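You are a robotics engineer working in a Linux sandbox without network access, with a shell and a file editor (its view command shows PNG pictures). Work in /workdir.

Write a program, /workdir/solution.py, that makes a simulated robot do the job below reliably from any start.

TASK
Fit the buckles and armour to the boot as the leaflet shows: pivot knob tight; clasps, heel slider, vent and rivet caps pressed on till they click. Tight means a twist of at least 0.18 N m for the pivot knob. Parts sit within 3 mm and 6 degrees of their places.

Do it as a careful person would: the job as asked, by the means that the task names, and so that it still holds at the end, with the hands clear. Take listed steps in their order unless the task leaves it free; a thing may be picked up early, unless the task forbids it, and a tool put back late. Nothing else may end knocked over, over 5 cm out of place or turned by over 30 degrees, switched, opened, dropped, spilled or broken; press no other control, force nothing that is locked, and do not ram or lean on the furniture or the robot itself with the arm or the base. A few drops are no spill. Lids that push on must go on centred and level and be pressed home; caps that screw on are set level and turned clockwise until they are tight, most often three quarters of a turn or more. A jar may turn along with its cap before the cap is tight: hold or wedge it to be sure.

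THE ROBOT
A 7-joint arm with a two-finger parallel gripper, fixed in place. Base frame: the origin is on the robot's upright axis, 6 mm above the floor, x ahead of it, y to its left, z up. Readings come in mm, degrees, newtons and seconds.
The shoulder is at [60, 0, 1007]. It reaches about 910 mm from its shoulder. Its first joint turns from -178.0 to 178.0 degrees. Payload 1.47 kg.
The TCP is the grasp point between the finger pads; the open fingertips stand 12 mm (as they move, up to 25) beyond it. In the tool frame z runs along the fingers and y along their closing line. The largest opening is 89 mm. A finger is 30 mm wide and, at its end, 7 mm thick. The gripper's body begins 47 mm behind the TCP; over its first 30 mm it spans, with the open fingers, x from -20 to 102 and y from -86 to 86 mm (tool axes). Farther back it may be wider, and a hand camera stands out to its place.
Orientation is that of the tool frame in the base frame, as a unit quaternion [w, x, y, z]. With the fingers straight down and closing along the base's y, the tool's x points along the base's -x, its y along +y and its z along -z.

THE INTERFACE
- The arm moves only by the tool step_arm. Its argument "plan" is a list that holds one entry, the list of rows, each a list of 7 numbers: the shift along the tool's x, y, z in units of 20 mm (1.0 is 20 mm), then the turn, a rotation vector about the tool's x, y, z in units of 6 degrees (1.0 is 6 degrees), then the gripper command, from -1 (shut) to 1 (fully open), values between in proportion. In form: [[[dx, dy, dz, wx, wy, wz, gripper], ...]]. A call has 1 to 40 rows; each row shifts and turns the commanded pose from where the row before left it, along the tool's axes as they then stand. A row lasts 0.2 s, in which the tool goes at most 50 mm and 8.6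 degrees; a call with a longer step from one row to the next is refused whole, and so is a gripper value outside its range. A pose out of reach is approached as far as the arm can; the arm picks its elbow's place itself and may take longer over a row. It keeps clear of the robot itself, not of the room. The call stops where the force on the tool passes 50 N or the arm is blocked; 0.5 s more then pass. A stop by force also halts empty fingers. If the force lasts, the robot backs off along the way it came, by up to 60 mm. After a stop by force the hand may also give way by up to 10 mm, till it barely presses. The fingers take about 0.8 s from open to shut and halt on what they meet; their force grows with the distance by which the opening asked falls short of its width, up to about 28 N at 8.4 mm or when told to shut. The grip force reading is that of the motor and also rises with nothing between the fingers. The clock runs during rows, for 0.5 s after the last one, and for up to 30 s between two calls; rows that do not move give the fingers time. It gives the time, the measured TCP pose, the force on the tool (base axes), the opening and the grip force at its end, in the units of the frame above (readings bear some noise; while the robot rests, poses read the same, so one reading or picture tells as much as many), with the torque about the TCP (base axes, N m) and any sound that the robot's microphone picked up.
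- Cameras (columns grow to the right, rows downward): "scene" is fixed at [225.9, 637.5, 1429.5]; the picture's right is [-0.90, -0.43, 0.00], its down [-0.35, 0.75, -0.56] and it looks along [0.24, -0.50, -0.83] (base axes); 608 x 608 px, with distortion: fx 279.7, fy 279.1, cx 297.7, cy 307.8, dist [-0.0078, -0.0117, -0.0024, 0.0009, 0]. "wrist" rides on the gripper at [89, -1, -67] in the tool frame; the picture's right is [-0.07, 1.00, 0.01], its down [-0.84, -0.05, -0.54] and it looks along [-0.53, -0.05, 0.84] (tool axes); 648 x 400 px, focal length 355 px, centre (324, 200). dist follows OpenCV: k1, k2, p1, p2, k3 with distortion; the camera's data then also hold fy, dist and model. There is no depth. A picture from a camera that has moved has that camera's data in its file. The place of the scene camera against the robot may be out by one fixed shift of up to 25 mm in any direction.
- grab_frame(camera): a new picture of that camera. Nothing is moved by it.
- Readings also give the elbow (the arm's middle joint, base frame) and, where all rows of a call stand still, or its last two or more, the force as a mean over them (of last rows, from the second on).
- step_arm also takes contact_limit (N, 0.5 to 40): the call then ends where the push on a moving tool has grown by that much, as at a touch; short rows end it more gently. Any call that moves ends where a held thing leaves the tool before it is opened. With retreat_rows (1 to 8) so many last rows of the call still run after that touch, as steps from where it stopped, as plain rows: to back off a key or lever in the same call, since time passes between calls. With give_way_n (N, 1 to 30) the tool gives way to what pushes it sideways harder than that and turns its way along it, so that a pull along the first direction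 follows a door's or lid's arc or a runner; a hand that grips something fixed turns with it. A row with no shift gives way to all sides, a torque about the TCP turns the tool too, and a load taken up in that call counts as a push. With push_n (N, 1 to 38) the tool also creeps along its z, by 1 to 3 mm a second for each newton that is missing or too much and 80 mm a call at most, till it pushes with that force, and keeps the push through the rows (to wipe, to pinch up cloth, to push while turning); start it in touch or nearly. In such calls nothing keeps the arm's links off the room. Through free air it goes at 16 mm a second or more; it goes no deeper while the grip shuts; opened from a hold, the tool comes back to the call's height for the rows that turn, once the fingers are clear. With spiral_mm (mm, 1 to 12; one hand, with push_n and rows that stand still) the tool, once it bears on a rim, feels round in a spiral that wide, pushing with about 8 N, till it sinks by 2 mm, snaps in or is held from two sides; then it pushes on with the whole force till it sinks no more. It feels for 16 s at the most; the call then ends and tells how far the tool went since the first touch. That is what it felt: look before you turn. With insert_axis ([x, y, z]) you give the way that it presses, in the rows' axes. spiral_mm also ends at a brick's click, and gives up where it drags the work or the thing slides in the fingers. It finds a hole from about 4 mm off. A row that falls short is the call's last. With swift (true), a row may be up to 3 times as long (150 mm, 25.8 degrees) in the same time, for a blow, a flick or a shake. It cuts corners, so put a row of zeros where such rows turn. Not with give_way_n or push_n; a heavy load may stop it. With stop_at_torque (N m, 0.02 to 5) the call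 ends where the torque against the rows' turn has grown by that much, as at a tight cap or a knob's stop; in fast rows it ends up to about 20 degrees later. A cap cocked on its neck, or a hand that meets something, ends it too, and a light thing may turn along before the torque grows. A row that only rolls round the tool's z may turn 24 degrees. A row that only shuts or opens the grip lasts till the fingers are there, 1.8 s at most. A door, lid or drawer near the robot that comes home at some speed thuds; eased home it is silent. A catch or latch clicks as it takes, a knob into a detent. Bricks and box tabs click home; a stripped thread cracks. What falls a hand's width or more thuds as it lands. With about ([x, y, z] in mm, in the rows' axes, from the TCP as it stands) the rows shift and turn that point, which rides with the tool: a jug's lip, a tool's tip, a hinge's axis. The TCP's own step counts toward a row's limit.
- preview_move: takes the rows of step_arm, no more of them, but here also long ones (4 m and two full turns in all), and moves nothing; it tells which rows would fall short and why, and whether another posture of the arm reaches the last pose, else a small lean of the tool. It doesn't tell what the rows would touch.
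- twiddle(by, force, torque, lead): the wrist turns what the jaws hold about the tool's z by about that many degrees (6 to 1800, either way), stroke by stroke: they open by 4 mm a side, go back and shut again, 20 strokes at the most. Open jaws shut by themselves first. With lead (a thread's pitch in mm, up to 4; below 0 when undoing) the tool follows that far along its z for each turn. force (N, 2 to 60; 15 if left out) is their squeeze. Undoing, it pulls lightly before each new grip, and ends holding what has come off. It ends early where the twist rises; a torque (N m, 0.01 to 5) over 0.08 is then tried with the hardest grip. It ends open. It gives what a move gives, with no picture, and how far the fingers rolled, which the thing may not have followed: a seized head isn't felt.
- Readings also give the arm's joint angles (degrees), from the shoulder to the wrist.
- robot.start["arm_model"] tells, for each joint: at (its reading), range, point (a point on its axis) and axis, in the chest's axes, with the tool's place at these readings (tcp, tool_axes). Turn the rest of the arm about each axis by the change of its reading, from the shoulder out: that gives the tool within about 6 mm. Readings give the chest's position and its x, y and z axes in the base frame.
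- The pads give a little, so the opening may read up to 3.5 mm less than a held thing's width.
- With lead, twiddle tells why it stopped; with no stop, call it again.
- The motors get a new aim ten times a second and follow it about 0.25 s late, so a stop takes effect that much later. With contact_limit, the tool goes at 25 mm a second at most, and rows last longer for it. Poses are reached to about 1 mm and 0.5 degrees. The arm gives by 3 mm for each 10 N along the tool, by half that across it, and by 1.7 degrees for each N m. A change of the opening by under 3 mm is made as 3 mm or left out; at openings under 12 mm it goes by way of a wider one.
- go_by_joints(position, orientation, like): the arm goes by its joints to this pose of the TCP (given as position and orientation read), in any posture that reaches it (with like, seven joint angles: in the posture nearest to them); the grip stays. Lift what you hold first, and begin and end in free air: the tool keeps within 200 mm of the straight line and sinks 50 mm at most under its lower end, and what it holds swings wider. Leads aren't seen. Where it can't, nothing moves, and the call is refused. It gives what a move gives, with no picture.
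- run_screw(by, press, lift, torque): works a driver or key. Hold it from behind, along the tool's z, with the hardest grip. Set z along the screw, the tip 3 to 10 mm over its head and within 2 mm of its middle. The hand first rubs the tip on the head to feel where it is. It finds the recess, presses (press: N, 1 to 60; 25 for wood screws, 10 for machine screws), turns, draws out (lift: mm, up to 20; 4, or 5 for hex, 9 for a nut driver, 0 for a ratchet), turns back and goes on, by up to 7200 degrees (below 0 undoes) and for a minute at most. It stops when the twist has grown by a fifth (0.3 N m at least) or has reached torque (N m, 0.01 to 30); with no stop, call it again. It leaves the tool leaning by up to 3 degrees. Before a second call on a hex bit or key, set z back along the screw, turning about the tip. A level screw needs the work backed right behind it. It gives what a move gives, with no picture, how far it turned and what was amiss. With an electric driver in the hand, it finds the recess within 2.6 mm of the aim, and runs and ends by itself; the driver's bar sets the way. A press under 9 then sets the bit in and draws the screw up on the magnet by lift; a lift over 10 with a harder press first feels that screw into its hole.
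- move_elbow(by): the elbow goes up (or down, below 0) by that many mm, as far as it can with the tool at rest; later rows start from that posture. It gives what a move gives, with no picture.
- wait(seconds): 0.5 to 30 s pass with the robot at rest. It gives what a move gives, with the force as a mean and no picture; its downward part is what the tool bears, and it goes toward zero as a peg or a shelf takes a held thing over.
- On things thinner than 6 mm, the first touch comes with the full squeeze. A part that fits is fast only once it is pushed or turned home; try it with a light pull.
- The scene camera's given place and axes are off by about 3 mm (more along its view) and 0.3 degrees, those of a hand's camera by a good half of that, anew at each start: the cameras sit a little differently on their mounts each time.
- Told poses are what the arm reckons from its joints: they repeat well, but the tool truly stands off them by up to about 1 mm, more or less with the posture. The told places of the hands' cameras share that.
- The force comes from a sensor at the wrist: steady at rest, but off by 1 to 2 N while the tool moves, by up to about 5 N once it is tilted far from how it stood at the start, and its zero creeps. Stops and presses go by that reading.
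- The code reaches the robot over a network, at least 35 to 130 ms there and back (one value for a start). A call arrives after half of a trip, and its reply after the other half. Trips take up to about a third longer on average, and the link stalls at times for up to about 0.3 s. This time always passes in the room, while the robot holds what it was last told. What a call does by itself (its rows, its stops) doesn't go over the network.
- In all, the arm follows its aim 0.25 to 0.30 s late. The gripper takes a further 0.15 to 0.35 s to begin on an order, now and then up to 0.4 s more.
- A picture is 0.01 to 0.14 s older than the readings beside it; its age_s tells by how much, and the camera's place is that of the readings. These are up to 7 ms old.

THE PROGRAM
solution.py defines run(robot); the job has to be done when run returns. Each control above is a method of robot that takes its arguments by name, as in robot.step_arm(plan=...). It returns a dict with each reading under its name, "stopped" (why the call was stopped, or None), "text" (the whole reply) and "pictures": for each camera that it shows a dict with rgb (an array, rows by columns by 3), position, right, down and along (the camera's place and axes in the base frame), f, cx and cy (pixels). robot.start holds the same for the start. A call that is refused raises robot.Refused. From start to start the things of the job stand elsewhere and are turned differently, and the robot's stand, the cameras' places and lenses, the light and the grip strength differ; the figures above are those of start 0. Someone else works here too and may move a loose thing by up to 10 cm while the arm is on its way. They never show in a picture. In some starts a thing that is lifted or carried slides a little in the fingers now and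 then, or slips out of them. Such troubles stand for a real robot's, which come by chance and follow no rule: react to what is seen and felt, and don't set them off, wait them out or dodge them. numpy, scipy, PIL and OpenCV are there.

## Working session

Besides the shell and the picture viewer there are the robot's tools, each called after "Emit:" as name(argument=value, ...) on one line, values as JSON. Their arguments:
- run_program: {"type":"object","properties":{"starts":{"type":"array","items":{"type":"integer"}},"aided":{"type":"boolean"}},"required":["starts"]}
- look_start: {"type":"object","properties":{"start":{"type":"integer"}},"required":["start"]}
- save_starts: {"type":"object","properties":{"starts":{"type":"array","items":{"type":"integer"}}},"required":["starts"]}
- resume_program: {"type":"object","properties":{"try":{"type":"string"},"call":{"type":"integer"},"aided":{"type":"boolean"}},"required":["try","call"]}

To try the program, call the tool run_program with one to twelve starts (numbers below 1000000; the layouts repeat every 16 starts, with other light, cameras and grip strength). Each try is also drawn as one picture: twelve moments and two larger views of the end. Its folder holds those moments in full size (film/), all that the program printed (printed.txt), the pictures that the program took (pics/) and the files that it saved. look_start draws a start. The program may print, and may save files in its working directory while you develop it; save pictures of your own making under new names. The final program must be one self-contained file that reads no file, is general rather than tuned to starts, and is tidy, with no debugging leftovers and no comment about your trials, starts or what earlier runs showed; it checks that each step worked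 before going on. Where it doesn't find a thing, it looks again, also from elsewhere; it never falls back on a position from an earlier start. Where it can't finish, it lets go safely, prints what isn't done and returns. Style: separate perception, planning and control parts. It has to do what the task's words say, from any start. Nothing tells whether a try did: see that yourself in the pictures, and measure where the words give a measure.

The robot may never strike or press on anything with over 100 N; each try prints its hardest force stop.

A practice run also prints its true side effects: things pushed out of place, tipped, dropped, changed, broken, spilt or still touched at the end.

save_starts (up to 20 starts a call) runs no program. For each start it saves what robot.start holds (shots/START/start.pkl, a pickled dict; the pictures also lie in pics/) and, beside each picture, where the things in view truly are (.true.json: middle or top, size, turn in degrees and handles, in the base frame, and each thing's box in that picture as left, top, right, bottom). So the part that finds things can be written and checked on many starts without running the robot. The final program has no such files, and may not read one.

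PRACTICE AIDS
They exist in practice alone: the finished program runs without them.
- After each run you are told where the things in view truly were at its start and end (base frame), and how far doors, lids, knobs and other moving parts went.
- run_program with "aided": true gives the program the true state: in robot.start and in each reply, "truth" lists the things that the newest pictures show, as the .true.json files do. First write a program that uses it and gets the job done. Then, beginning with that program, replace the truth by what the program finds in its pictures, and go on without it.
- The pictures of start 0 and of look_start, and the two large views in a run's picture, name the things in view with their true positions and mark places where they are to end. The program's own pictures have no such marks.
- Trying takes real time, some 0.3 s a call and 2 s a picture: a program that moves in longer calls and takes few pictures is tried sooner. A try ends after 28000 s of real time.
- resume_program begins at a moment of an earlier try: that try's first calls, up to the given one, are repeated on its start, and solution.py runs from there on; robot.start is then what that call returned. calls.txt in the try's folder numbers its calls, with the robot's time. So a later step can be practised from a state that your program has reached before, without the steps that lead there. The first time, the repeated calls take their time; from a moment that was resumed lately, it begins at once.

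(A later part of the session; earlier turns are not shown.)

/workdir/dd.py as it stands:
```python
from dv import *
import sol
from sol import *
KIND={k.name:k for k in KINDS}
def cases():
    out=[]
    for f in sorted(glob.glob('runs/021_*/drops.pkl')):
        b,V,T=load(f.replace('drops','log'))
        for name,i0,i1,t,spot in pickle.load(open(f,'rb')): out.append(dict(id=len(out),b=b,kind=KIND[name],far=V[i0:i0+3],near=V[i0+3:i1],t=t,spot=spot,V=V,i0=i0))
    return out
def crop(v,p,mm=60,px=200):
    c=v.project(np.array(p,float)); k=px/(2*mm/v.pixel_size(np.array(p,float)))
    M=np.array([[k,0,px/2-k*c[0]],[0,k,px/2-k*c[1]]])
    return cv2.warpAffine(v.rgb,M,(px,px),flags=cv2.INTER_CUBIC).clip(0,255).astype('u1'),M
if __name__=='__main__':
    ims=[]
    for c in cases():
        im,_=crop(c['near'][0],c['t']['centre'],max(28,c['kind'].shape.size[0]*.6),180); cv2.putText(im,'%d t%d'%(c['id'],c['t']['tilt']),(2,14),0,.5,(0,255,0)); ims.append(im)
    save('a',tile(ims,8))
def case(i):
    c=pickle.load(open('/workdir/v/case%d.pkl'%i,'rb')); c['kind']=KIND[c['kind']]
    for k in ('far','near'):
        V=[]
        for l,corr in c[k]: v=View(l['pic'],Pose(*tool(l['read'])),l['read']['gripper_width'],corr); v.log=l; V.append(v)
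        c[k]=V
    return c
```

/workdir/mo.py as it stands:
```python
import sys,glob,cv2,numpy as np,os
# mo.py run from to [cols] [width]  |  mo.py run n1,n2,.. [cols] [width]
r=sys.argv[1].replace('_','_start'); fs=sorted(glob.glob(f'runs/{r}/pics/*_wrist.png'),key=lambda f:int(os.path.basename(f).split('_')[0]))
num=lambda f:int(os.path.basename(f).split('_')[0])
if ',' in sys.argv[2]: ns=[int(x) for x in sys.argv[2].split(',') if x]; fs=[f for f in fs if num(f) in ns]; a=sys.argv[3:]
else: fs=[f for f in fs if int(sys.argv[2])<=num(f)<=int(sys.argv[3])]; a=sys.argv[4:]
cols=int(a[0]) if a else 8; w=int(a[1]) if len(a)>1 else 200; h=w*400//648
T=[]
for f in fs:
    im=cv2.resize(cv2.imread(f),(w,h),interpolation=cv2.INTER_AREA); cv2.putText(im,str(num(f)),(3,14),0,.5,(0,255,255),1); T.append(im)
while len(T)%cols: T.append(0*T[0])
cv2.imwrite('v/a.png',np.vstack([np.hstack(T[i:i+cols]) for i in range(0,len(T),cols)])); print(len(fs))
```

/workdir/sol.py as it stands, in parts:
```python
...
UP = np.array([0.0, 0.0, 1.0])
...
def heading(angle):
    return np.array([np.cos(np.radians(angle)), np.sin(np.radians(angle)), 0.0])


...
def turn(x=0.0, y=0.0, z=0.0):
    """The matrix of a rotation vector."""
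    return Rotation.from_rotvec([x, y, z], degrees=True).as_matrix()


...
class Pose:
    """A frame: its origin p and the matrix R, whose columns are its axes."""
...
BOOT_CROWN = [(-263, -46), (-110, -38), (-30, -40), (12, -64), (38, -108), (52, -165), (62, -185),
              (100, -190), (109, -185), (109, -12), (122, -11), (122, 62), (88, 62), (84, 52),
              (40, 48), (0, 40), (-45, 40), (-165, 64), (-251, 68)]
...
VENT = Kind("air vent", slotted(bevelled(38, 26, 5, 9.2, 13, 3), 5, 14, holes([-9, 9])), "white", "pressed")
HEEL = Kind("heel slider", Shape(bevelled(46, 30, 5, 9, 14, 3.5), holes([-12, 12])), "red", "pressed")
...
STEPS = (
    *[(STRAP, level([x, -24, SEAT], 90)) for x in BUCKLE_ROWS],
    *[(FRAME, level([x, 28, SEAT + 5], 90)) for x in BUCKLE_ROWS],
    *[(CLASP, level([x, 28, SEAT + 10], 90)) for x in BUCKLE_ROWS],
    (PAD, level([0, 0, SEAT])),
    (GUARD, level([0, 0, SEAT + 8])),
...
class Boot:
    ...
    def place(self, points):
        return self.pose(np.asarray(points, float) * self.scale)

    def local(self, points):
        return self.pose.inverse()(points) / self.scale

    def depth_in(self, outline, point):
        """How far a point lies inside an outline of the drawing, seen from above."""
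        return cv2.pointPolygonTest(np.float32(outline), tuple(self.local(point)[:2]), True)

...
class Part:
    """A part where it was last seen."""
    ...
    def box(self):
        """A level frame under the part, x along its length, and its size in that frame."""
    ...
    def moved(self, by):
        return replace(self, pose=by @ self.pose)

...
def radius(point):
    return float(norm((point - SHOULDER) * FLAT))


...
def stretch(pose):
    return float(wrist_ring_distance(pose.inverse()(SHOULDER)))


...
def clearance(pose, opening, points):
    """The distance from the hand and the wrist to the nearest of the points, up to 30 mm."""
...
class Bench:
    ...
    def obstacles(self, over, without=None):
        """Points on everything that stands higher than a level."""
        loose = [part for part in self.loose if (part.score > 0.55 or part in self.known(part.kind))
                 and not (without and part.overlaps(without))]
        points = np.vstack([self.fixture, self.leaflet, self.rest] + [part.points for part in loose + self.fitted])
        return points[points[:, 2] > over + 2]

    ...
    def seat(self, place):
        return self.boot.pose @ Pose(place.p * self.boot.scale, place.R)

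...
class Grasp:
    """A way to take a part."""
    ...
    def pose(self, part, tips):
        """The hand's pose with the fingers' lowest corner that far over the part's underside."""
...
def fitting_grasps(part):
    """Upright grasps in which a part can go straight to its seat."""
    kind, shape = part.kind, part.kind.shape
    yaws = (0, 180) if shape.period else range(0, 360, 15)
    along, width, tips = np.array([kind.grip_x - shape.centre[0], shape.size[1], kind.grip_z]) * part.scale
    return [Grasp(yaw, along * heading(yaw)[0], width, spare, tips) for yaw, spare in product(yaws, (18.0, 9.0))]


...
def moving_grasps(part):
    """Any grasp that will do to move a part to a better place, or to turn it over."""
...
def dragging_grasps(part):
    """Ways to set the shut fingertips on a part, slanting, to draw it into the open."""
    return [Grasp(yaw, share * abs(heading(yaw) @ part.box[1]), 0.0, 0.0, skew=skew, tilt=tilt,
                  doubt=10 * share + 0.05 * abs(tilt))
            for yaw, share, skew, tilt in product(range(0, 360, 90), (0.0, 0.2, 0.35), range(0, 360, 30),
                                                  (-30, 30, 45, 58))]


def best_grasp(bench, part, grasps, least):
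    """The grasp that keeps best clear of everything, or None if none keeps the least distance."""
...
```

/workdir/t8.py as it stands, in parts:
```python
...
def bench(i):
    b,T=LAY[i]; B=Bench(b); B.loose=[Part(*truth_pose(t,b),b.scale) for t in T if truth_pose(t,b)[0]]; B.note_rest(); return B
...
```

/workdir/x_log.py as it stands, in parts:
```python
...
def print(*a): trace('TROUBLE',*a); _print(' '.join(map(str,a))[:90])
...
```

Emit:
run_program(starts=[108,109,110,111,112,113,114,115,116,117])

```text
start 108: the program ran to its end; ended at 1132 s after 628 calls; force stops 0; side effects: boot pivot on the floor; picture: runs/034_start108/film.png
truly, at the start (base frame, mm): ratchet strap middle [53.0, 563.0, 751.0], turned -14.0 degrees; buckle frame middle [727.0, 110.0, 742.0], turned 110.0 degrees; ratchet strap middle [103.0, 550.0, 751.0], turned -14.0 degrees; buckle frame middle [298.0, 417.0, 742.0], turned -170.0 degrees; ratchet strap middle [153.0, 538.0, 751.0], turned -14.0 degrees; buckle frame middle [196.0, 641.0, 742.0], turned -34.0 degrees; ankle pad middle [533.0, 115.0, 741.0], turned -33.0 degrees; ankle guard middle [627.0, 221.0, 741.0], turned -51.0 degrees; toe slider middle [79.0, 703.0, 742.0], turned 123.0 degrees; buckle clasp middle [120.0, 662.0, 745.0], turned 111.0 degrees; buckle clasp middle [196.0, 370.0, 745.0], turned -42.0 degrees; buckle clasp middle [655.0, 331.0, 745.0], turned -4.0 degrees; pivot knob middle [556.0, 62.0, 744.0], turned -55.0 degrees; heel slider middle [300.0, 336.0, 744.0], turned -39.0 degrees; air vent middle [621.0, 45.0, 743.0], turned 124.0 degrees; rivet cap middle [716.0, 290.0, 743.0], turned -34.0 degrees
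truly, at the end (base frame, mm): ratchet strap middle [306.0, 516.0, 865.0], turned -39.0 degrees; buckle frame middle [424.0, 489.0, 873.0], turned 142.0 degrees; ratchet strap middle [391.0, 448.0, 865.0], turned -39.0 degrees; buckle frame middle [381.0, 523.0, 873.0], turned 142.0 degrees; ratchet strap middle [348.0, 481.0, 865.0], turned -39.0 degrees; buckle frame middle [339.0, 557.0, 873.0], turned 141.0 degrees; ankle pad middle [497.0, 395.0, 867.0], turned 0.0 degrees; ankle guard middle [484.0, 404.0, 875.0], turned -39.0 degrees; toe slider middle [79.0, 703.0, 742.0], turned 123.0 degrees; buckle clasp middle [381.0, 523.0, 881.0], turned 142.0 degrees; buckle clasp middle [339.0, 557.0, 881.0], turned -38.0 degrees; buckle clasp middle [424.0, 489.0, 881.0], turned -39.0 degrees; pivot knob middle [772.0, 326.0, 4.0], turned -147.0 degrees; heel slider middle [300.0, 336.0, 744.0], turned -39.0 degrees; air vent middle [621.0, 45.0, 743.0], turned 124.0 degrees; rivet cap middle [716.0, 290.0, 743.0], turned -34.0 degrees
pivot knob: it slipped out of the fingers
Stopped, as no pivot knob was found. Not fitted: pivot knob, air vent, heel slider, toe slider, rivet cap, rivet cap.

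start 109: the program ran to its end; ended at 1168 s after 538 calls; force stops 0; side effects: none; picture: runs/034_start109/film.png
truly, at the start (base frame, mm): ratchet strap middle [92.0, 541.0, 754.0], turned -23.0 degrees; buckle frame middle [152.0, 767.0, 744.0], turned -80.0 degrees; ratchet strap middle [137.0, 522.0, 754.0], turned -23.0 degrees; buckle frame middle [224.0, 704.0, 744.0], turned -74.0 degrees; ratchet strap middle [181.0, 503.0, 754.0], turned -23.0 degrees; buckle frame middle [315.0, 630.0, 744.0], turned -56.0 degrees; ankle pad middle [467.0, 24.0, 743.0], turned -66.0 degrees; ankle guard middle [582.0, 135.0, 743.0], turned -74.0 degrees; toe slider middle [659.0, -5.0, 744.0], turned -38.0 degrees; buckle clasp middle [309.0, 410.0, 747.0], turned -56.0 degrees; buckle clasp middle [269.0, 423.0, 747.0], turned -45.0 degrees; buckle clasp middle [342.0, 261.0, 747.0], turned -64.0 degrees; pivot knob middle [514.0, -21.0, 746.0], turned -73.0 degrees; heel slider middle [714.0, 184.0, 745.0], turned -93.0 degrees; air vent middle [774.0, 171.0, 745.0], turned -45.0 degrees; rivet cap middle [623.0, 53.0, 744.0], turned -50.0 degrees
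truly, at the end (base frame, mm): ratchet strap middle [383.0, 439.0, 864.0], turned -52.0 degrees; buckle frame middle [456.0, 429.0, 872.0], turned -51.0 degrees; ratchet strap middle [416.0, 397.0, 864.0], turned -51.0 degrees; buckle frame middle [390.0, 512.0, 872.0], turned -51.0 degrees; ratchet strap middle [350.0, 480.0, 864.0], turned -51.0 degrees; buckle frame middle [423.0, 471.0, 872.0], turned -51.0 degrees; ankle pad middle [505.0, 323.0, 865.0], turned -88.0 degrees; ankle guard middle [495.0, 335.0, 874.0], turned -52.0 degrees; toe slider middle [435.0, 182.0, 867.0], turned -51.0 degrees; buckle clasp middle [390.0, 512.0, 880.0], turned 129.0 degrees; buckle clasp middle [456.0, 429.0, 880.0], turned 129.0 degrees; buckle clasp middle [423.0, 471.0, 880.0], turned 129.0 degrees; pivot knob middle [505.0, 324.0, 886.0], turned -58.0 degrees; heel slider middle [569.0, 291.0, 868.0], turned -51.0 degrees; air vent middle [492.0, 237.0, 868.0], turned -51.0 degrees; rivet cap middle [451.0, 195.0, 878.0], turned -26.0 degrees
All parts are fitted.

start 110: the program ran to its end; ended at 1389 s after 662 calls; force stops 0; side effects: none; picture: runs/034_start110/film.png
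truly, at the start (base frame, mm): ratchet strap middle [22.0, 575.0, 763.0], turned -7.0 degrees; buckle frame middle [115.0, 697.0, 753.0], turned 0.0 degrees; ratchet strap middle [69.0, 570.0, 763.0], turned -7.0 degrees; buckle frame middle [188.0, 515.0, 753.0], turned 3.0 degrees; ratchet strap middle [115.0, 564.0, 763.0], turned -7.0 degrees; buckle frame middle [162.0, 635.0, 753.0], turned -10.0 degrees; ankle pad middle [538.0, 133.0, 752.0], turned -2.0 degrees; ankle guard middle [580.0, 234.0, 752.0], turned -46.0 degrees; toe slider middle [692.0, 130.0, 753.0], turned -52.0 degrees; buckle clasp middle [175.0, 383.0, 756.0], turned -45.0 degrees; buckle clasp middle [284.0, 459.0, 756.0], turned -66.0 degrees; buckle clasp middle [325.0, 362.0, 756.0], turned -67.0 degrees; pivot knob middle [601.0, 95.0, 755.0], turned -39.0 degrees; heel slider middle [731.0, 306.0, 755.0], turned -7.0 degrees; air vent middle [775.0, 353.0, 754.0], turned -23.0 degrees; rivet cap middle [719.0, 71.0, 754.0], turned -9.0 degrees
truly, at the end (base frame, mm): ratchet strap middle [377.0, 454.0, 870.0], turned -41.0 degrees; buckle frame middle [371.0, 526.0, 877.0], turned -41.0 degrees; ratchet strap middle [339.0, 488.0, 870.0], turned -41.0 degrees; buckle frame middle [449.0, 458.0, 877.0], turned -41.0 degrees; ratchet strap middle [416.0, 421.0, 870.0], turned -42.0 degrees; buckle frame middle [410.0, 492.0, 877.0], turned -41.0 degrees; ankle pad middle [514.0, 366.0, 871.0], turned -26.0 degrees; ankle guard middle [502.0, 376.0, 879.0], turned -41.0 degrees; toe slider middle [472.0, 219.0, 872.0], turned -41.0 degrees; buckle clasp middle [410.0, 492.0, 885.0], turned -41.0 degrees; buckle clasp middle [449.0, 458.0, 885.0], turned -41.0 degrees; buckle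 clasp middle [371.0, 526.0, 885.0], turned -41.0 degrees; pivot knob middle [513.0, 366.0, 890.0], turned -55.0 degrees; heel slider middle [581.0, 346.0, 874.0], turned -41.0 degrees; air vent middle [516.0, 281.0, 873.0], turned -41.0 degrees; rivet cap middle [484.0, 234.0, 884.0], turned 23.0 degrees
buckle frame: it is no longer where it was
buckle frame: it slipped out of the fingers
heel slider: it slipped out of the fingers
All parts are fitted.

start 111: the program ran to its end; ended at 1172 s after 552 calls; force stops 0; side effects: none; picture: runs/034_start111/film.png
truly, at the start (base frame, mm): ratchet strap middle [119.0, 479.0, 750.0], turned -39.0 degrees; buckle frame middle [203.0, 621.0, 741.0], turned -53.0 degrees; ratchet strap middle [156.0, 449.0, 750.0], turned -39.0 degrees; buckle frame middle [256.0, 602.0, 741.0], turned -65.0 degrees; ratchet strap middle [194.0, 418.0, 750.0], turned -39.0 degrees; buckle frame middle [271.0, 550.0, 741.0], turned -46.0 degrees; ankle pad middle [523.0, 11.0, 740.0], turned -59.0 degrees; ankle guard middle [695.0, 45.0, 740.0], turned 25.0 degrees; toe slider middle [605.0, 66.0, 741.0], turned -92.0 degrees; buckle clasp middle [302.0, 379.0, 743.0], turned -63.0 degrees; buckle clasp middle [679.0, 188.0, 743.0], turned -52.0 degrees; buckle clasp middle [342.0, 349.0, 743.0], turned 124.0 degrees; pivot knob middle [572.0, -14.0, 742.0], turned -61.0 degrees; heel slider middle [409.0, 312.0, 742.0], turned 117.0 degrees; air vent middle [592.0, -106.0, 742.0], turned -180.0 degrees; rivet cap middle [750.0, 104.0, 741.0], turned -5.0 degrees
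truly, at the end (base frame, mm): ratchet strap middle [393.0, 431.0, 854.0], turned -49.0 degrees; buckle frame middle [463.0, 425.0, 861.0], turned -49.0 degrees; ratchet strap middle [459.0, 356.0, 854.0], turned -49.0 degrees; buckle frame middle [430.0, 463.0, 861.0], turned -49.0 degrees; ratchet strap middle [426.0, 393.0, 854.0], turned -49.0 degrees; buckle frame middle [495.0, 388.0, 861.0], turned -49.0 degrees; ankle guard middle [536.0, 301.0, 863.0], turned -49.0 degrees; toe slider middle [486.0, 155.0, 856.0], turned -48.0 degrees; buckle clasp middle [430.0, 463.0, 868.0], turned 131.0 degrees; buckle clasp middle [495.0, 388.0, 868.0], turned -49.0 degrees; buckle clasp middle [463.0, 425.0, 868.0], turned 131.0 degrees; heel slider middle [607.0, 263.0, 858.0], turned 131.0 degrees; air vent middle [537.0, 209.0, 857.0], turned -49.0 degrees; rivet cap middle [472.0, 143.0, 867.0], turned 12.0 degrees; rivet cap middle [500.0, 168.0, 867.0], turned 7.0 degrees
ankle guard: it is no longer where it was
All parts are fitted.

start 112: the program ran to its end; ended at 1355 s after 635 calls; force stops 0; side effects: none; picture: runs/034_start112/film.png
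truly, at the start (base frame, mm): ratchet strap middle [82.0, 511.0, 748.0], turned -14.0 degrees; buckle frame middle [691.0, -10.0, 740.0], turned -32.0 degrees; ratchet strap middle [132.0, 499.0, 748.0], turned -14.0 degrees; buckle frame middle [238.0, 607.0, 740.0], turned -50.0 degrees; ratchet strap middle [181.0, 486.0, 748.0], turned -14.0 degrees; buckle frame middle [278.0, 544.0, 740.0], turned -45.0 degrees; ankle pad middle [602.0, 40.0, 738.0], turned -40.0 degrees; ankle guard middle [628.0, 128.0, 739.0], turned -54.0 degrees; toe slider middle [165.0, 642.0, 740.0], turned -23.0 degrees; buckle clasp middle [199.0, 412.0, 742.0], turned -47.0 degrees; buckle clasp middle [294.0, 412.0, 742.0], turned -20.0 degrees; buckle clasp middle [707.0, 139.0, 742.0], turned -55.0 degrees; pivot knob middle [591.0, -80.0, 741.0], turned -60.0 degrees; heel slider middle [742.0, 314.0, 741.0], turned -71.0 degrees; air vent middle [378.0, 228.0, 740.0], turned -76.0 degrees; rivet cap middle [572.0, -5.0, 740.0], turned -45.0 degrees
truly, at the end (base frame, mm): 
toe slider: it slipped out of the fingers
toe slider: it slipped out of the fingers
rivet cap: it slipped out of the fingers
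All parts are fitted.

start 113: the program ran to its end; ended at 1286 s after 572 calls; force stops 0; side effects: none; picture: runs/034_start113/film.png
truly, at the start (base frame, mm): ratchet strap middle [75.0, 532.0, 762.0], turned -36.0 degrees; buckle frame middle [160.0, 627.0, 753.0], turned -18.0 degrees; ratchet strap middle [113.0, 504.0, 762.0], turned -36.0 degrees; buckle frame middle [228.0, 671.0, 753.0], turned -69.0 degrees; ratchet strap middle [150.0, 477.0, 762.0], turned -36.0 degrees; buckle frame middle [757.0, -59.0, 753.0], turned -42.0 degrees; ankle pad middle [472.0, 24.0, 751.0], turned -56.0 degrees; ankle guard middle [646.0, 56.0, 752.0], turned -76.0 degrees; toe slider middle [248.0, 484.0, 753.0], turned -34.0 degrees; buckle clasp middle [169.0, 399.0, 755.0], turned -38.0 degrees; buckle clasp middle [286.0, 372.0, 755.0], turned -20.0 degrees; buckle clasp middle [809.0, 119.0, 755.0], turned -179.0 degrees; pivot knob middle [676.0, 196.0, 754.0], turned -31.0 degrees; heel slider middle [582.0, 92.0, 754.0], turned 173.0 degrees; air vent middle [434.0, 242.0, 753.0], turned 174.0 degrees; rivet cap middle [544.0, -44.0, 753.0], turned -75.0 degrees
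truly, at the end (base frame, mm): ratchet strap middle [421.0, 382.0, 867.0], turned -49.0 degrees; buckle frame middle [490.0, 376.0, 874.0], turned -49.0 degrees; ratchet strap middle [453.0, 344.0, 867.0], turned -50.0 degrees; buckle frame middle [457.0, 415.0, 874.0], turned 131.0 degrees; ratchet strap middle [387.0, 421.0, 867.0], turned -50.0 degrees; buckle frame middle [424.0, 453.0, 874.0], turned -50.0 degrees; ankle pad middle [541.0, 278.0, 868.0], turned -85.0 degrees; ankle guard middle [531.0, 289.0, 876.0], turned -49.0 degrees; toe slider middle [479.0, 141.0, 870.0], turned -49.0 degrees; buckle clasp middle [425.0, 453.0, 882.0], turned -50.0 degrees; buckle clasp middle [491.0, 376.0, 882.0], turned -49.0 degrees; buckle clasp middle [458.0, 415.0, 882.0], turned 130.0 degrees; pivot knob middle [540.0, 278.0, 887.0], turned 166.0 degrees; heel slider middle [603.0, 249.0, 871.0], turned -50.0 degrees; air vent middle [531.0, 195.0, 870.0], turned 131.0 degrees; rivet cap middle [464.0, 129.0, 880.0], turned -64.0 degrees
All parts are fitted.

start 114: the program ran to its end; ended at 1214 s after 533 calls; force stops 0; side effects: none; picture: runs/034_start114/film.png
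truly, at the start (base frame, mm): ratchet strap middle [166.0, 543.0, 749.0], turned -59.0 degrees; buckle frame middle [678.0, 135.0, 740.0], turned -81.0 degrees; ratchet strap middle [190.0, 503.0, 749.0], turned -59.0 degrees; buckle frame middle [237.0, 613.0, 740.0], turned -30.0 degrees; ratchet strap middle [214.0, 463.0, 749.0], turned -59.0 degrees; buckle frame middle [280.0, 568.0, 740.0], turned -68.0 degrees; ankle pad middle [560.0, 60.0, 739.0], turned -37.0 degrees; ankle guard middle [665.0, 4.0, 739.0], turned 20.0 degrees; toe slider middle [745.0, -62.0, 740.0], turned -35.0 degrees; buckle clasp middle [385.0, 342.0, 742.0], turned -45.0 degrees; buckle clasp middle [313.0, 380.0, 742.0], turned -67.0 degrees; buckle clasp middle [442.0, 311.0, 742.0], turned -61.0 degrees; pivot knob middle [558.0, -62.0, 741.0], turned -36.0 degrees; heel slider middle [372.0, 666.0, 741.0], turned -40.0 degrees; air vent middle [621.0, 87.0, 741.0], turned -1.0 degrees; rivet cap middle [611.0, -111.0, 740.0], turned -13.0 degrees
truly, at the end (base frame, mm): ratchet strap middle [436.0, 393.0, 853.0], turned -50.0 degrees; buckle frame middle [474.0, 424.0, 861.0], turned -50.0 degrees; ratchet strap middle [404.0, 432.0, 853.0], turned -50.0 degrees; buckle frame middle [506.0, 386.0, 861.0], turned -50.0 degrees; ratchet strap middle [469.0, 354.0, 853.0], turned -50.0 degrees; buckle frame middle [441.0, 463.0, 861.0], turned -50.0 degrees; ankle guard middle [545.0, 299.0, 863.0], turned -49.0 degrees; toe slider middle [492.0, 152.0, 856.0], turned -50.0 degrees; buckle clasp middle [506.0, 386.0, 868.0], turned -50.0 degrees; buckle clasp middle [441.0, 463.0, 868.0], turned 130.0 degrees; buckle clasp middle [474.0, 424.0, 868.0], turned -50.0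 degrees; heel slider middle [616.0, 258.0, 857.0], turned -50.0 degrees; air vent middle [544.0, 205.0, 857.0], turned 130.0 degrees; rivet cap middle [477.0, 141.0, 867.0], turned 28.0 degrees; rivet cap middle [506.0, 165.0, 867.0], turned -50.0 degrees
All parts are fitted.

start 115: the program ran to its end; ended at 1209 s after 578 calls; force stops 0; side effects: none; picture: runs/034_start115/film.png
truly, at the start (base frame, mm): ratchet strap middle [76.0, 552.0, 763.0], turned -34.0 degrees; buckle frame middle [112.0, 637.0, 753.0], turned -87.0 degrees; ratchet strap middle [115.0, 525.0, 763.0], turned -34.0 degrees; buckle frame middle [224.0, 619.0, 753.0], turned -46.0 degrees; ratchet strap middle [155.0, 499.0, 763.0], turned -34.0 degrees; buckle frame middle [267.0, 553.0, 753.0], turned -40.0 degrees; ankle pad middle [576.0, 94.0, 752.0], turned -71.0 degrees; ankle guard middle [674.0, 124.0, 752.0], turned 7.0 degrees; toe slider middle [765.0, 45.0, 753.0], turned -40.0 degrees; buckle clasp middle [268.0, 422.0, 756.0], turned -36.0 degrees; buckle clasp middle [359.0, 397.0, 756.0], turned -56.0 degrees; buckle clasp middle [319.0, 254.0, 756.0], turned -26.0 degrees; pivot knob middle [679.0, 27.0, 755.0], turned -37.0 degrees; heel slider middle [696.0, 222.0, 755.0], turned -46.0 degrees; air vent middle [834.0, 201.0, 754.0], turned -28.0 degrees; rivet cap middle [851.0, 118.0, 754.0], turned -65.0 degrees
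truly, at the end (base frame, mm): ratchet strap middle [420.0, 416.0, 870.0], turned -44.0 degrees; buckle frame middle [492.0, 415.0, 878.0], turned -44.0 degrees; ratchet strap middle [383.0, 452.0, 870.0], turned -44.0 degrees; buckle frame middle [418.0, 488.0, 878.0], turned -44.0 degrees; ratchet strap middle [457.0, 380.0, 870.0], turned -44.0 degrees; buckle frame middle [455.0, 452.0, 878.0], turned -44.0 degrees; ankle pad middle [551.0, 319.0, 871.0], turned -89.0 degrees; ankle guard middle [541.0, 329.0, 880.0], turned -44.0 degrees; toe slider middle [501.0, 175.0, 873.0], turned -44.0 degrees; buckle clasp middle [418.0, 488.0, 885.0], turned -44.0 degrees; buckle clasp middle [492.0, 416.0, 885.0], turned -44.0 degrees; buckle clasp middle [455.0, 452.0, 885.0], turned -44.0 degrees; pivot knob middle [551.0, 320.0, 891.0], turned 63.0 degrees; heel slider middle [617.0, 295.0, 874.0], turned -44.0 degrees; air vent middle [549.0, 234.0, 874.0], turned -45.0 degrees; rivet cap middle [514.0, 189.0, 884.0], turned -45.0 degrees
All parts are fitted.

start 116: the program ran to its end; ended at 1305 s after 594 calls; force stops 0; side effects: none; picture: runs/034_start116/film.png
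truly, at the start (base frame, mm): ratchet strap middle [419.0, 332.0, 762.0], turned -107.0 degrees; buckle frame middle [728.0, -284.0, 752.0], turned -71.0 degrees; ratchet strap middle [404.0, 281.0, 762.0], turned -107.0 degrees; buckle frame middle [531.0, 329.0, 752.0], turned -81.0 degrees; ratchet strap middle [389.0, 230.0, 762.0], turned -107.0 degrees; buckle frame middle [541.0, 265.0, 752.0], turned -53.0 degrees; ankle pad middle [484.0, -312.0, 751.0], turned -110.0 degrees; ankle guard middle [560.0, -364.0, 751.0], turned -87.0 degrees; toe slider middle [507.0, -512.0, 752.0], turned -89.0 degrees; buckle clasp middle [451.0, 391.0, 755.0], turned -64.0 degrees; buckle clasp middle [517.0, -17.0, 755.0], turned -46.0 degrees; buckle clasp middle [454.0, -405.0, 755.0], turned 160.0 degrees; pivot knob middle [489.0, -89.0, 754.0], turned -117.0 degrees; heel slider middle [390.0, 144.0, 754.0], turned -57.0 degrees; air vent middle [728.0, -382.0, 753.0], turned -42.0 degrees; rivet cap middle [513.0, -550.0, 753.0], turned -49.0 degrees
truly, at the end (base frame, mm): ratchet strap middle [566.0, 85.0, 870.0], turned -87.0 degrees; buckle frame middle [617.0, 88.0, 878.0], turned -87.0 degrees; ratchet strap middle [572.0, -19.0, 870.0], turned -87.0 degrees; buckle frame middle [619.0, 36.0, 878.0], turned -87.0 degrees; ratchet strap middle [569.0, 33.0, 870.0], turned -86.0 degrees; buckle frame middle [622.0, -17.0, 878.0], turned -87.0 degrees; ankle pad middle [601.0, -129.0, 872.0], turned -126.0 degrees; ankle guard middle [600.0, -114.0, 880.0], turned -86.0 degrees; toe slider middle [464.0, -202.0, 873.0], turned -87.0 degrees; buckle clasp middle [620.0, 36.0, 886.0], turned -87.0 degrees; buckle clasp middle [623.0, -17.0, 886.0],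 turned 93.0 degrees; buckle clasp middle [617.0, 88.0, 886.0], turned -87.0 degrees; pivot knob middle [601.0, -128.0, 892.0], turned 169.0 degrees; heel slider middle [634.0, -192.0, 875.0], turned -87.0 degrees; air vent middle [541.0, -191.0, 874.0], turned -87.0 degrees; rivet cap middle [484.0, -201.0, 885.0], turned -27.0 degrees
All parts are fitted.

start 117: the program ran to its end; ended at 2067 s after 1017 calls; force stops 0; side effects: none; picture: runs/034_start117/film.png
truly, at the start (base frame, mm): ratchet strap middle [58.0, 617.0, 765.0], turned -29.0 degrees; buckle frame middle [260.0, 710.0, 755.0], turned -52.0 degrees; ratchet strap middle [101.0, 593.0, 765.0], turned -29.0 degrees; buckle frame middle [245.0, 487.0, 755.0], turned -85.0 degrees; ratchet strap middle [144.0, 570.0, 765.0], turned -29.0 degrees; buckle frame middle [752.0, 156.0, 755.0], turned 131.0 degrees; ankle pad middle [640.0, 74.0, 754.0], turned -18.0 degrees; ankle guard middle [577.0, 176.0, 754.0], turned -9.0 degrees; toe slider middle [759.0, 49.0, 755.0], turned -40.0 degrees; buckle clasp middle [323.0, 426.0, 758.0], turned -39.0 degrees; buckle clasp middle [358.0, 365.0, 758.0], turned -48.0 degrees; buckle clasp middle [437.0, 326.0, 758.0], turned -42.0 degrees; pivot knob middle [591.0, -2.0, 757.0], turned -30.0 degrees; heel slider middle [670.0, 206.0, 757.0], turned -16.0 degrees; air vent middle [653.0, 3.0, 756.0], turned 144.0 degrees; rivet cap middle [880.0, 220.0, 756.0], turned -17.0 degrees
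truly, at the end (base frame, mm): ratchet strap middle [363.0, 483.0, 878.0], turned -44.0 degrees; buckle frame middle [400.0, 521.0, 886.0], turned -44.0 degrees; ratchet strap middle [442.0, 407.0, 878.0], turned -44.0 degrees; buckle frame middle [439.0, 483.0, 886.0], turned 136.0 degrees; ratchet strap middle [403.0, 445.0, 878.0], turned -44.0 degrees; buckle frame middle [479.0, 445.0, 886.0], turned 136.0 degrees; ankle pad middle [542.0, 344.0, 880.0], turned -2.0 degrees; ankle guard middle [530.0, 354.0, 889.0], turned -44.0 degrees; toe slider middle [759.0, 49.0, 755.0], turned -40.0 degrees; buckle clasp middle [479.0, 445.0, 894.0], turned -44.0 degrees; buckle clasp middle [439.0, 483.0, 894.0], turned -44.0 degrees; buckle clasp middle [400.0, 521.0, 894.0], turned 136.0 degrees; pivot knob middle [541.0, 344.0, 900.0], turned 36.0 degrees; heel slider middle [828.0, 398.0, 757.0], turned 0.0 degrees; air vent middle [540.0, 254.0, 882.0], turned 136.0 degrees; rivet cap middle [260.0, 637.0, 756.0], turned -16.0 degrees
buckle frame: it is no longer where it was
buckle frame: it slipped out of the fingers
ankle guard: it slipped out of the fingers
air vent: it slipped out of the fingers
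heel slider: it slipped out of the fingers
heel slider: the hand can't get at it
heel slider: the hand can't get at it
heel slider: the hand can't get at it
heel slider: the hand can't get at it
heel slider: the hand can't get at it
heel slider: the hand can't get at it
Stopped, as no heel slider was found. Not fitted: heel slider, toe slider, rivet cap, rivet cap.
```

```bash
cd /workdir; python3 mo.py 034_117 700 840; cp v/a.png v/b.png; python3 mo.py 034_108 470 530; cat t8b.py | head -40
```

```text
38
24
from t8 import *
for i in LAY:
    B=bench(i); b=B.boot; out=[]; t=time.time(); n=0
    for k,pl in STEPS:
        P=[p for p in B.loose if p.kind is k]
        if not P: continue
        G=[best_grasp(B,p,fitting_grasps(p),4) for p in P]; j=np.argmax([g is not None for g in G]); p=P[j]
        if not G[j]:
            g=best_grasp(B,p,moving_grasps(p),2); n+=1
            c=g and clearance(g.pose(p,1),g.opening,B.obstacles(p.pose.p[2],p)); B.loose.remove(p)
            h=g and g.holding(p,g.pose(p,1))
            f=g and free_spot(B,g.pose(p,1),h,g.opening)
            w=f and low_way(B,g.pose(p,1),-wrist_setting(g.pose(p,1))[1],f,h,g.width)
            out.append('%s '%(p.kind.name.replace(' slider','').split()[-1])+('NONE' if not g else 't%d c%d d%s h%s'%(g.tilt,c,f and int(norm(f.p-p.centre)),w and int(w[1][0].p[2]-b.table))))
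        else: B.loose.remove(p)
        B.fitted.append(Part(k,B.seat(pl),b.scale))
    print(i,n,'%.0fs'%(time.time()-t),' | '.join(out),flush=True)
```

View /workdir/v/b.png

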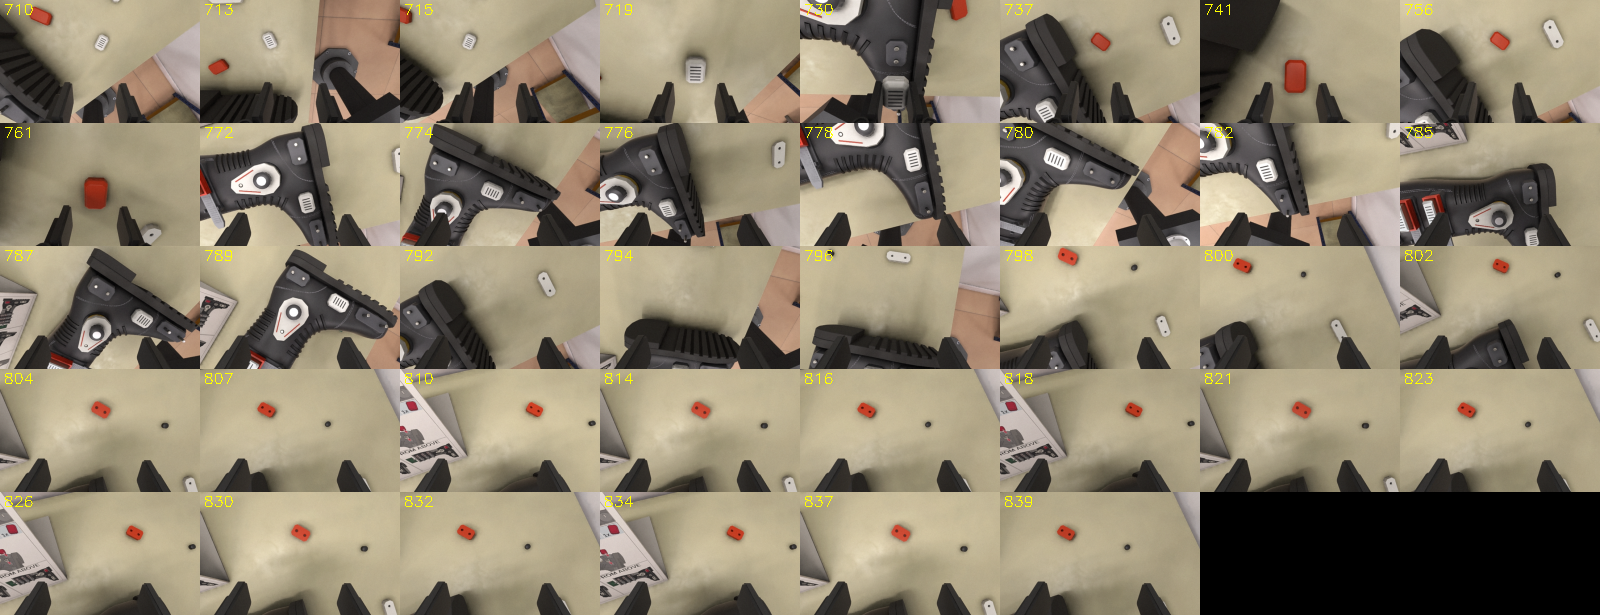

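View /workdir/v/a.png

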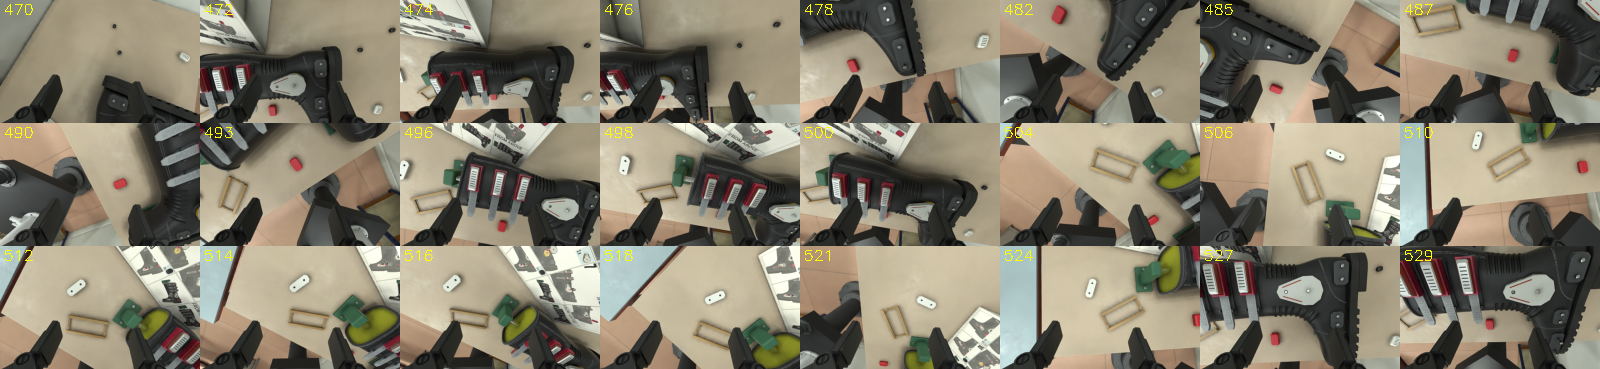

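```bash
cd /workdir && cat t8.py | head -20; cat > t44.py <<'E'
from t8 import *
import sol
B=bench(5); b=B.boot; print(b.pose.p,b.pose.yaw,b.scale)
B.loose=[]; B.fitted=[Part(k,B.seat(pl),b.scale) for k,pl in STEPS[:13]]
p=Part(HEEL,Pose([828,398,b.table+14*b.scale],turn(x=180)),b.scale,astray=True); print(b.local(p.centre))
top=p.moved(Pose(p.box[1]*UP)); pts=B.obstacles(b.table)
def least(part,grasps):
    R=[]
    for g in grasps:
        ps=g.pose(part,1.0); s=stretch(ps)
        if s<680 and clearance(ps,g.opening,pts)>2: R.append((s,g))
    return sorted(R,key=lambda r:r[0])[:2]
print(least(p,moving_grasps(p)))
print(least(top,dragging_grasps(top)))
G=[Grasp(yaw, share * abs(heading(yaw) @ top.box[1]), 0.0, 0.0, skew=skew, tilt=tilt) for yaw,share,skew,tilt in product(range(0,360,90),(0.35,),range(0,360,5),range(20,70,3))]
print(least(top,G))
E
python3 t44.py
```

```text
from dd import *
import time,sys,os
if not os.path.exists('v/lay.pkl'):
    D=dict(DATA); D.update({11:'runs/009_start11/log.pkl',15:'runs/009_start15/log.pkl'}); out={}
    for i in sorted(D): b,V,T=load(D[i]); out[i]=(b,T)
    pickle.dump(out,open('v/lay.pkl','wb'))
LAY=pickle.load(open('v/lay.pkl','rb'))
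def bench(i):
    b,T=LAY[i]; B=Bench(b); B.loose=[Part(*truth_pose(t,b),b.scale) for t in T if truth_pose(t,b)[0]]; B.note_rest(); return B
def gs(g): return 'y%d%+d t%d l%d a%d'%(g.yaw,g.skew,g.tilt,g.lean,g.along)
if __name__=='__main__':
  for i in LAY:
    B=bench(i); b=B.boot; out=[]; t=time.time(); n=0
    for k,pl in STEPS:
        P=[p for p in B.loose if p.kind is k]
        if not P: continue
        G=[best_grasp(B,p,fitting_grasps(p),4) for p in P]; j=np.argmax([g is not None for g in G]); p=P[j]
        if not G[j]:
            g=best_grasp(B,p,moving_grasps(p),2); n+=1
            c=g and clearance(g.pose(p,1),g.opening,B.obstacles(p.pose.p[2],p)); B.loose.remove(p)
[541.08 344.73 750.05] -44.03606417249273 1.0294867671785264
[164.39 230.93   7.  ]
[(660.0611057491218, Grasp(yaw=0, along=np.float64(-14.206917387063664), width=np.float64(30.884603015355793), spare=8.0, tips=1.0, skew=np.float64(0.0), tilt=30, lean=np.float64(9.662727596995463), doubt=np.float64(110.78059681373736))), (660.0611057491219, Grasp(yaw=180, along=np.float64(14.206917387063664), width=np.float64(30.884603015355793), spare=8.0, tips=1.0, skew=np.float64(0.0), tilt=-30, lean=np.float64(-9.662727596995463), doubt=np.float64(82.55260941690814)))]
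[(644.1362190050118, Grasp(yaw=180, along=np.float64(16.574736951574273), width=0.0, spare=0.0, tips=1.0, skew=240, tilt=45, lean=0.0, doubt=5.75)), (650.6751491421885, Grasp(yaw=180, along=np.float64(9.471278258042442), width=0.0, spare=0.0, tips=1.0, skew=240, tilt=45, lean=0.0, doubt=4.25))]
[(638.3220283263906, Grasp(yaw=180, along=np.float64(16.574736951574273), width=0.0, spare=0.0, tips=1.0, skew=210, tilt=38, lean=0.0, doubt=0.0)), (638.8360846622367, Grasp(yaw=180, along=np.float64(16.574736951574273), width=0.0, spare=0.0, tips=1.0, skew=250, tilt=68, lean=0.0, doubt=0.0))]
```

```bash
cd /workdir && cat > t45.py <<'E'
from t8 import *
import sol
rng=np.random.default_rng(0)
def more(part):
    return [Grasp(yaw, share * abs(heading(yaw) @ part.box[1]), 0.0, 0.0, skew=skew, tilt=tilt, doubt=10 * share + 0.05 * abs(tilt))
            for yaw, share, skew, tilt in product(range(0, 360, 90), (0.0, 0.2, 0.35), range(0, 360, 15),(-30, 22,30,38, 45,52, 58,66))]
for lay in (5,):
  B=bench(lay); b=B.boot; B.loose=[]; B.fitted=[Part(k,B.seat(pl),b.scale) for k,pl in STEPS[:9]]
  for y in range(300,-261,-20):
    row=''
    for x in range(-160,520,20):
        R=b.pose.R@turn(z=rng.uniform(0,360))
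        p=Part(VENT,Pose(b.place([x,y,0]),R),b.scale,astray=True); top=p.moved(Pose(p.box[1]*UP))
        sol.WRIST_REACH=(240,636)
        if b.depth_in(BOOT_CROWN,p.centre)>0: c='#'
        elif radius(p.centre)>930: c=' '
        elif best_grasp(B,p,fitting_grasps(p),4): c='.'
        elif best_grasp(B,top,dragging_grasps(top),2): c='d'
        elif best_grasp(B,top,more(top),2): c='m'
        else:
            sol.WRIST_REACH=(240,643)
            c='R' if best_grasp(B,top,more(top),2) else 'X'
        row+=c
    print('%4d'%y,row,flush=True)
E
timeout 570 python3 t45.py
```

```text
 300 XXXXXXXXXXXXXXXX                  
 280 XXXXXXXXXXXXXXXXXXX               
 260 XXXXRmRRRRRXXXXXXXXXXX            
 240 ddddddmdRRmRRRRXXXXXXXXX          
 220 dddddddddddddmmmmmmmXRXXXX        
 200 dddddddddddddddddmdddmmRXXX       
 180 ddddddddddddddddddddddddmRXXX     
 160 dddddddddddddddddddddddddddRXX    
 140 ddmmdmmdmdmdddddddddddddddddRXXX  
 120 XmRmmmmmdmmddXmmddddddddddddddXXX 
 100 XXXXXXXXXXXXXXdddddddddddddddddRXX
  80 XXXXXXXXXXXXXXXdddddddddddddddddRX
```

```bash
cd /workdir && ps aux | grep -c 't45' ; diff <(cat src/*.py) <(cat solution.py; echo) | head -5; grep -n "hand can't\|drag" runs/0[23]*/trace.txt | grep 'move drag' | cut -c1-170 | head -20
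```

```text
1
2251a2252
> 
runs/029_start1/trace.txt:849:move drag [strap 0.35 t0 [26, -96, 7]] None 2s
runs/029_start1/trace.txt:1578:move drag [frame 0.81 t0 [-256, 82, 16] T d9.8 t0] None 1s
runs/029_start1/trace.txt:1584:move drag [frame 0.82 t0 [-256, 83, 16] T d9.8 t0] None 1s
runs/029_start1/trace.txt:1590:move drag [frame 0.80 t0 [-256, 83, 16] T d9.9 t0] None 1s
runs/029_start1/trace.txt:1628:move drag [frame 0.82 t0 [-257, 83, 16] T d9.8 t0] None 1s
runs/029_start1/trace.txt:1634:move drag [frame 0.80 t0 [-257, 82, 16] T d9.8 t0] None 1s
runs/029_start1/trace.txt:1640:move drag [frame 0.83 t0 [-256, 83, 16] T d9.8 t0] None 1s
runs/029_start1/trace.txt:1646:move drag [frame 0.81 t0 [-256, 83, 16] T d9.8 t0] None 1s
runs/029_start1/trace.txt:1652:move drag [frame 0.81 t0 [-256, 83, 16] T d9.8 t0] None 1s
runs/029_start1/trace.txt:1658:move drag [frame 0.80 t0 [-256, 83, 16] T d9.8 t0] None 1s
runs/029_start1/trace.txt:1664:move drag [frame 0.81 t0 [-257, 82, 16] T d9.8 t0] None 1s
runs/029_start1/trace.txt:1670:move drag [frame 0.83 t0 [-257, 82, 16] T d9.8 t0] None 1s
runs/029_start1/trace.txt:1676:move drag [frame 0.81 t0 [-256, 82, 16] T d9.8 t0] None 1s
runs/029_start1/trace.txt:1682:move drag [frame 0.81 t0 [-257, 82, 16] T d9.8 t0] None 1s
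runs/029_start1/trace.txt:1688:move drag [frame 0.81 t0 [-257, 82, 16] T d9.8 t0] None 1s
runs/029_start1/trace.txt:1694:move drag [frame 0.81 t0 [-257, 83, 16] T d9.8 t0] None 1s
runs/029_start1/trace.txt:1703:move drag [frame 0.82 t0 [-257, 83, 16] T d9.8 t0] None 1s
runs/029_start1/trace.txt:1709:move drag [frame 0.80 t0 [-257, 83, 16] T d9.8 t0] None 1s
runs/029_start1/trace.txt:1715:move drag [frame 0.83 t0 [-257, 82, 16] T d9.9 t0] None 1s
runs/029_start1/trace.txt:1721:move drag [frame 0.84 t0 [-257, 82, 16] T d9.9 t0] None 1s
```

```bash
cd /workdir && grep -h 'move drag' runs/0[23]*/trace.txt | grep -vc None; grep -n 'move drag' runs/0[23]*/trace.txt | grep -v None | cut -c1-170 | head; sed -n 796,830p runs/034_start117/calls.txt | tr '\n' ';'; cat xr.py | head -30
```

```text
10
runs/029_start12/trace.txt:4620:move drag [lider 0.84 t0 [-11, -132, 16] T d11.8 t0] y180+300 t-30 l0 a0 w0 c13 1s
runs/031_start1/trace.txt:151:move drag [strap 0.51 t76 [-135, -55, 115] A] y180+270 t-30 l0 a0 w0 c6 0s
runs/031_start1/trace.txt:180:move drag [strap 0.48 t76 [-135, -55, 115] A] y0+180 t30 l0 a0 w0 c5 1s
runs/031_start1/trace.txt:211:move drag [strap 0.48 t76 [-117, -54, 116] A] y180+270 t-30 l0 a0 w0 c6 0s
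runs/031_start1/trace.txt:240:move drag [strap 0.47 t76 [-121, -54, 115] A] y90+270 t-30 l0 a0 w0 c6 1s
runs/031_start1/trace.txt:270:move drag [strap 0.50 t76 [-135, -55, 116] A] y270+270 t-30 l0 a0 w0 c6 0s
runs/031_start1/trace.txt:316:move drag [strap 0.48 t75 [-151, -56, 116] A] y0+90 t-30 l0 a0 w0 c6 0s
runs/031_start1/trace.txt:337:move drag [strap 0.48 t76 [-145, -55, 116] A] y0+90 t-30 l0 a0 w0 c6 0s
runs/031_start1/trace.txt:358:move drag [strap 0.50 t76 [-142, -55, 116] A] y0+180 t-30 l0 a0 w0 c6 0s
runs/031_start7/trace.txt:740:move drag [strap 0.62 t0 [-232, -89, 7] T d8.1 t15] y90+150 t58 l0 a3 w0 c14 1s
796 1707.5 s step_arm;797 1707.6 s grab_frame;798 1709.2 s step_arm;799 1709.4 s grab_frame;800 1712.1 s step_arm;801 1712.5 s grab_frame;802 1716.9 s step_arm;803 1717.0 s grab_frame;804 1720.3 s step_arm;805 1721.4 s go_by_joints;806 1721.5 s grab_frame;807 1727.4 s step_arm;808 1728.4 s go_by_joints;809 1728.5 s grab_frame;810 1738.6 s step_arm;811 1738.8 s grab_frame;812 1740.8 s step_arm;813 1741.0 s grab_frame;814 1743.5 s step_arm;815 1743.6 s grab_frame;816 1752.5 s step_arm;817 1752.7 s grab_frame;818 1755.2 s step_arm;819 1755.3 s grab_frame;820 1756.8 s step_arm;821 1757.7 s go_by_joints;822 1757.8 s grab_frame;823 1765.9 s step_arm;824 1767.9 s go_by_joints;825 1768.0 s grab_frame;826 1770.5 s step_arm;827 1770.6 s grab_frame;828 1772.3 s step_arm;829 1772.4 s grab_frame;830 1775.4 s step_arm;def run(robot):
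    arm=Arm(robot); az=azimuth(arm.pose.p); arm.go_elbow_up(ready_pose(az)); print(arm.joints)
    for way in ([arm.aim@Pose([0,0,0],turn(z=a)) for a in (60,120)],[arm.aim@Pose([0,0,0],turn(z=a)) for a in (60,120,170,220)],[arm.aim.shifted(600*heading(az))]):
        rows,_=zip(*arm.steps(way)); r=robot.preview_move(plan=[list(rows)]); print(len(rows),{k:v for k,v in r.items() if k!='pictures'})
    try: print(robot.preview_move(plan=[[[0,0,0,0,0,.1,1]]*50])['text'])
    except robot.Refused as e: print(e)
```

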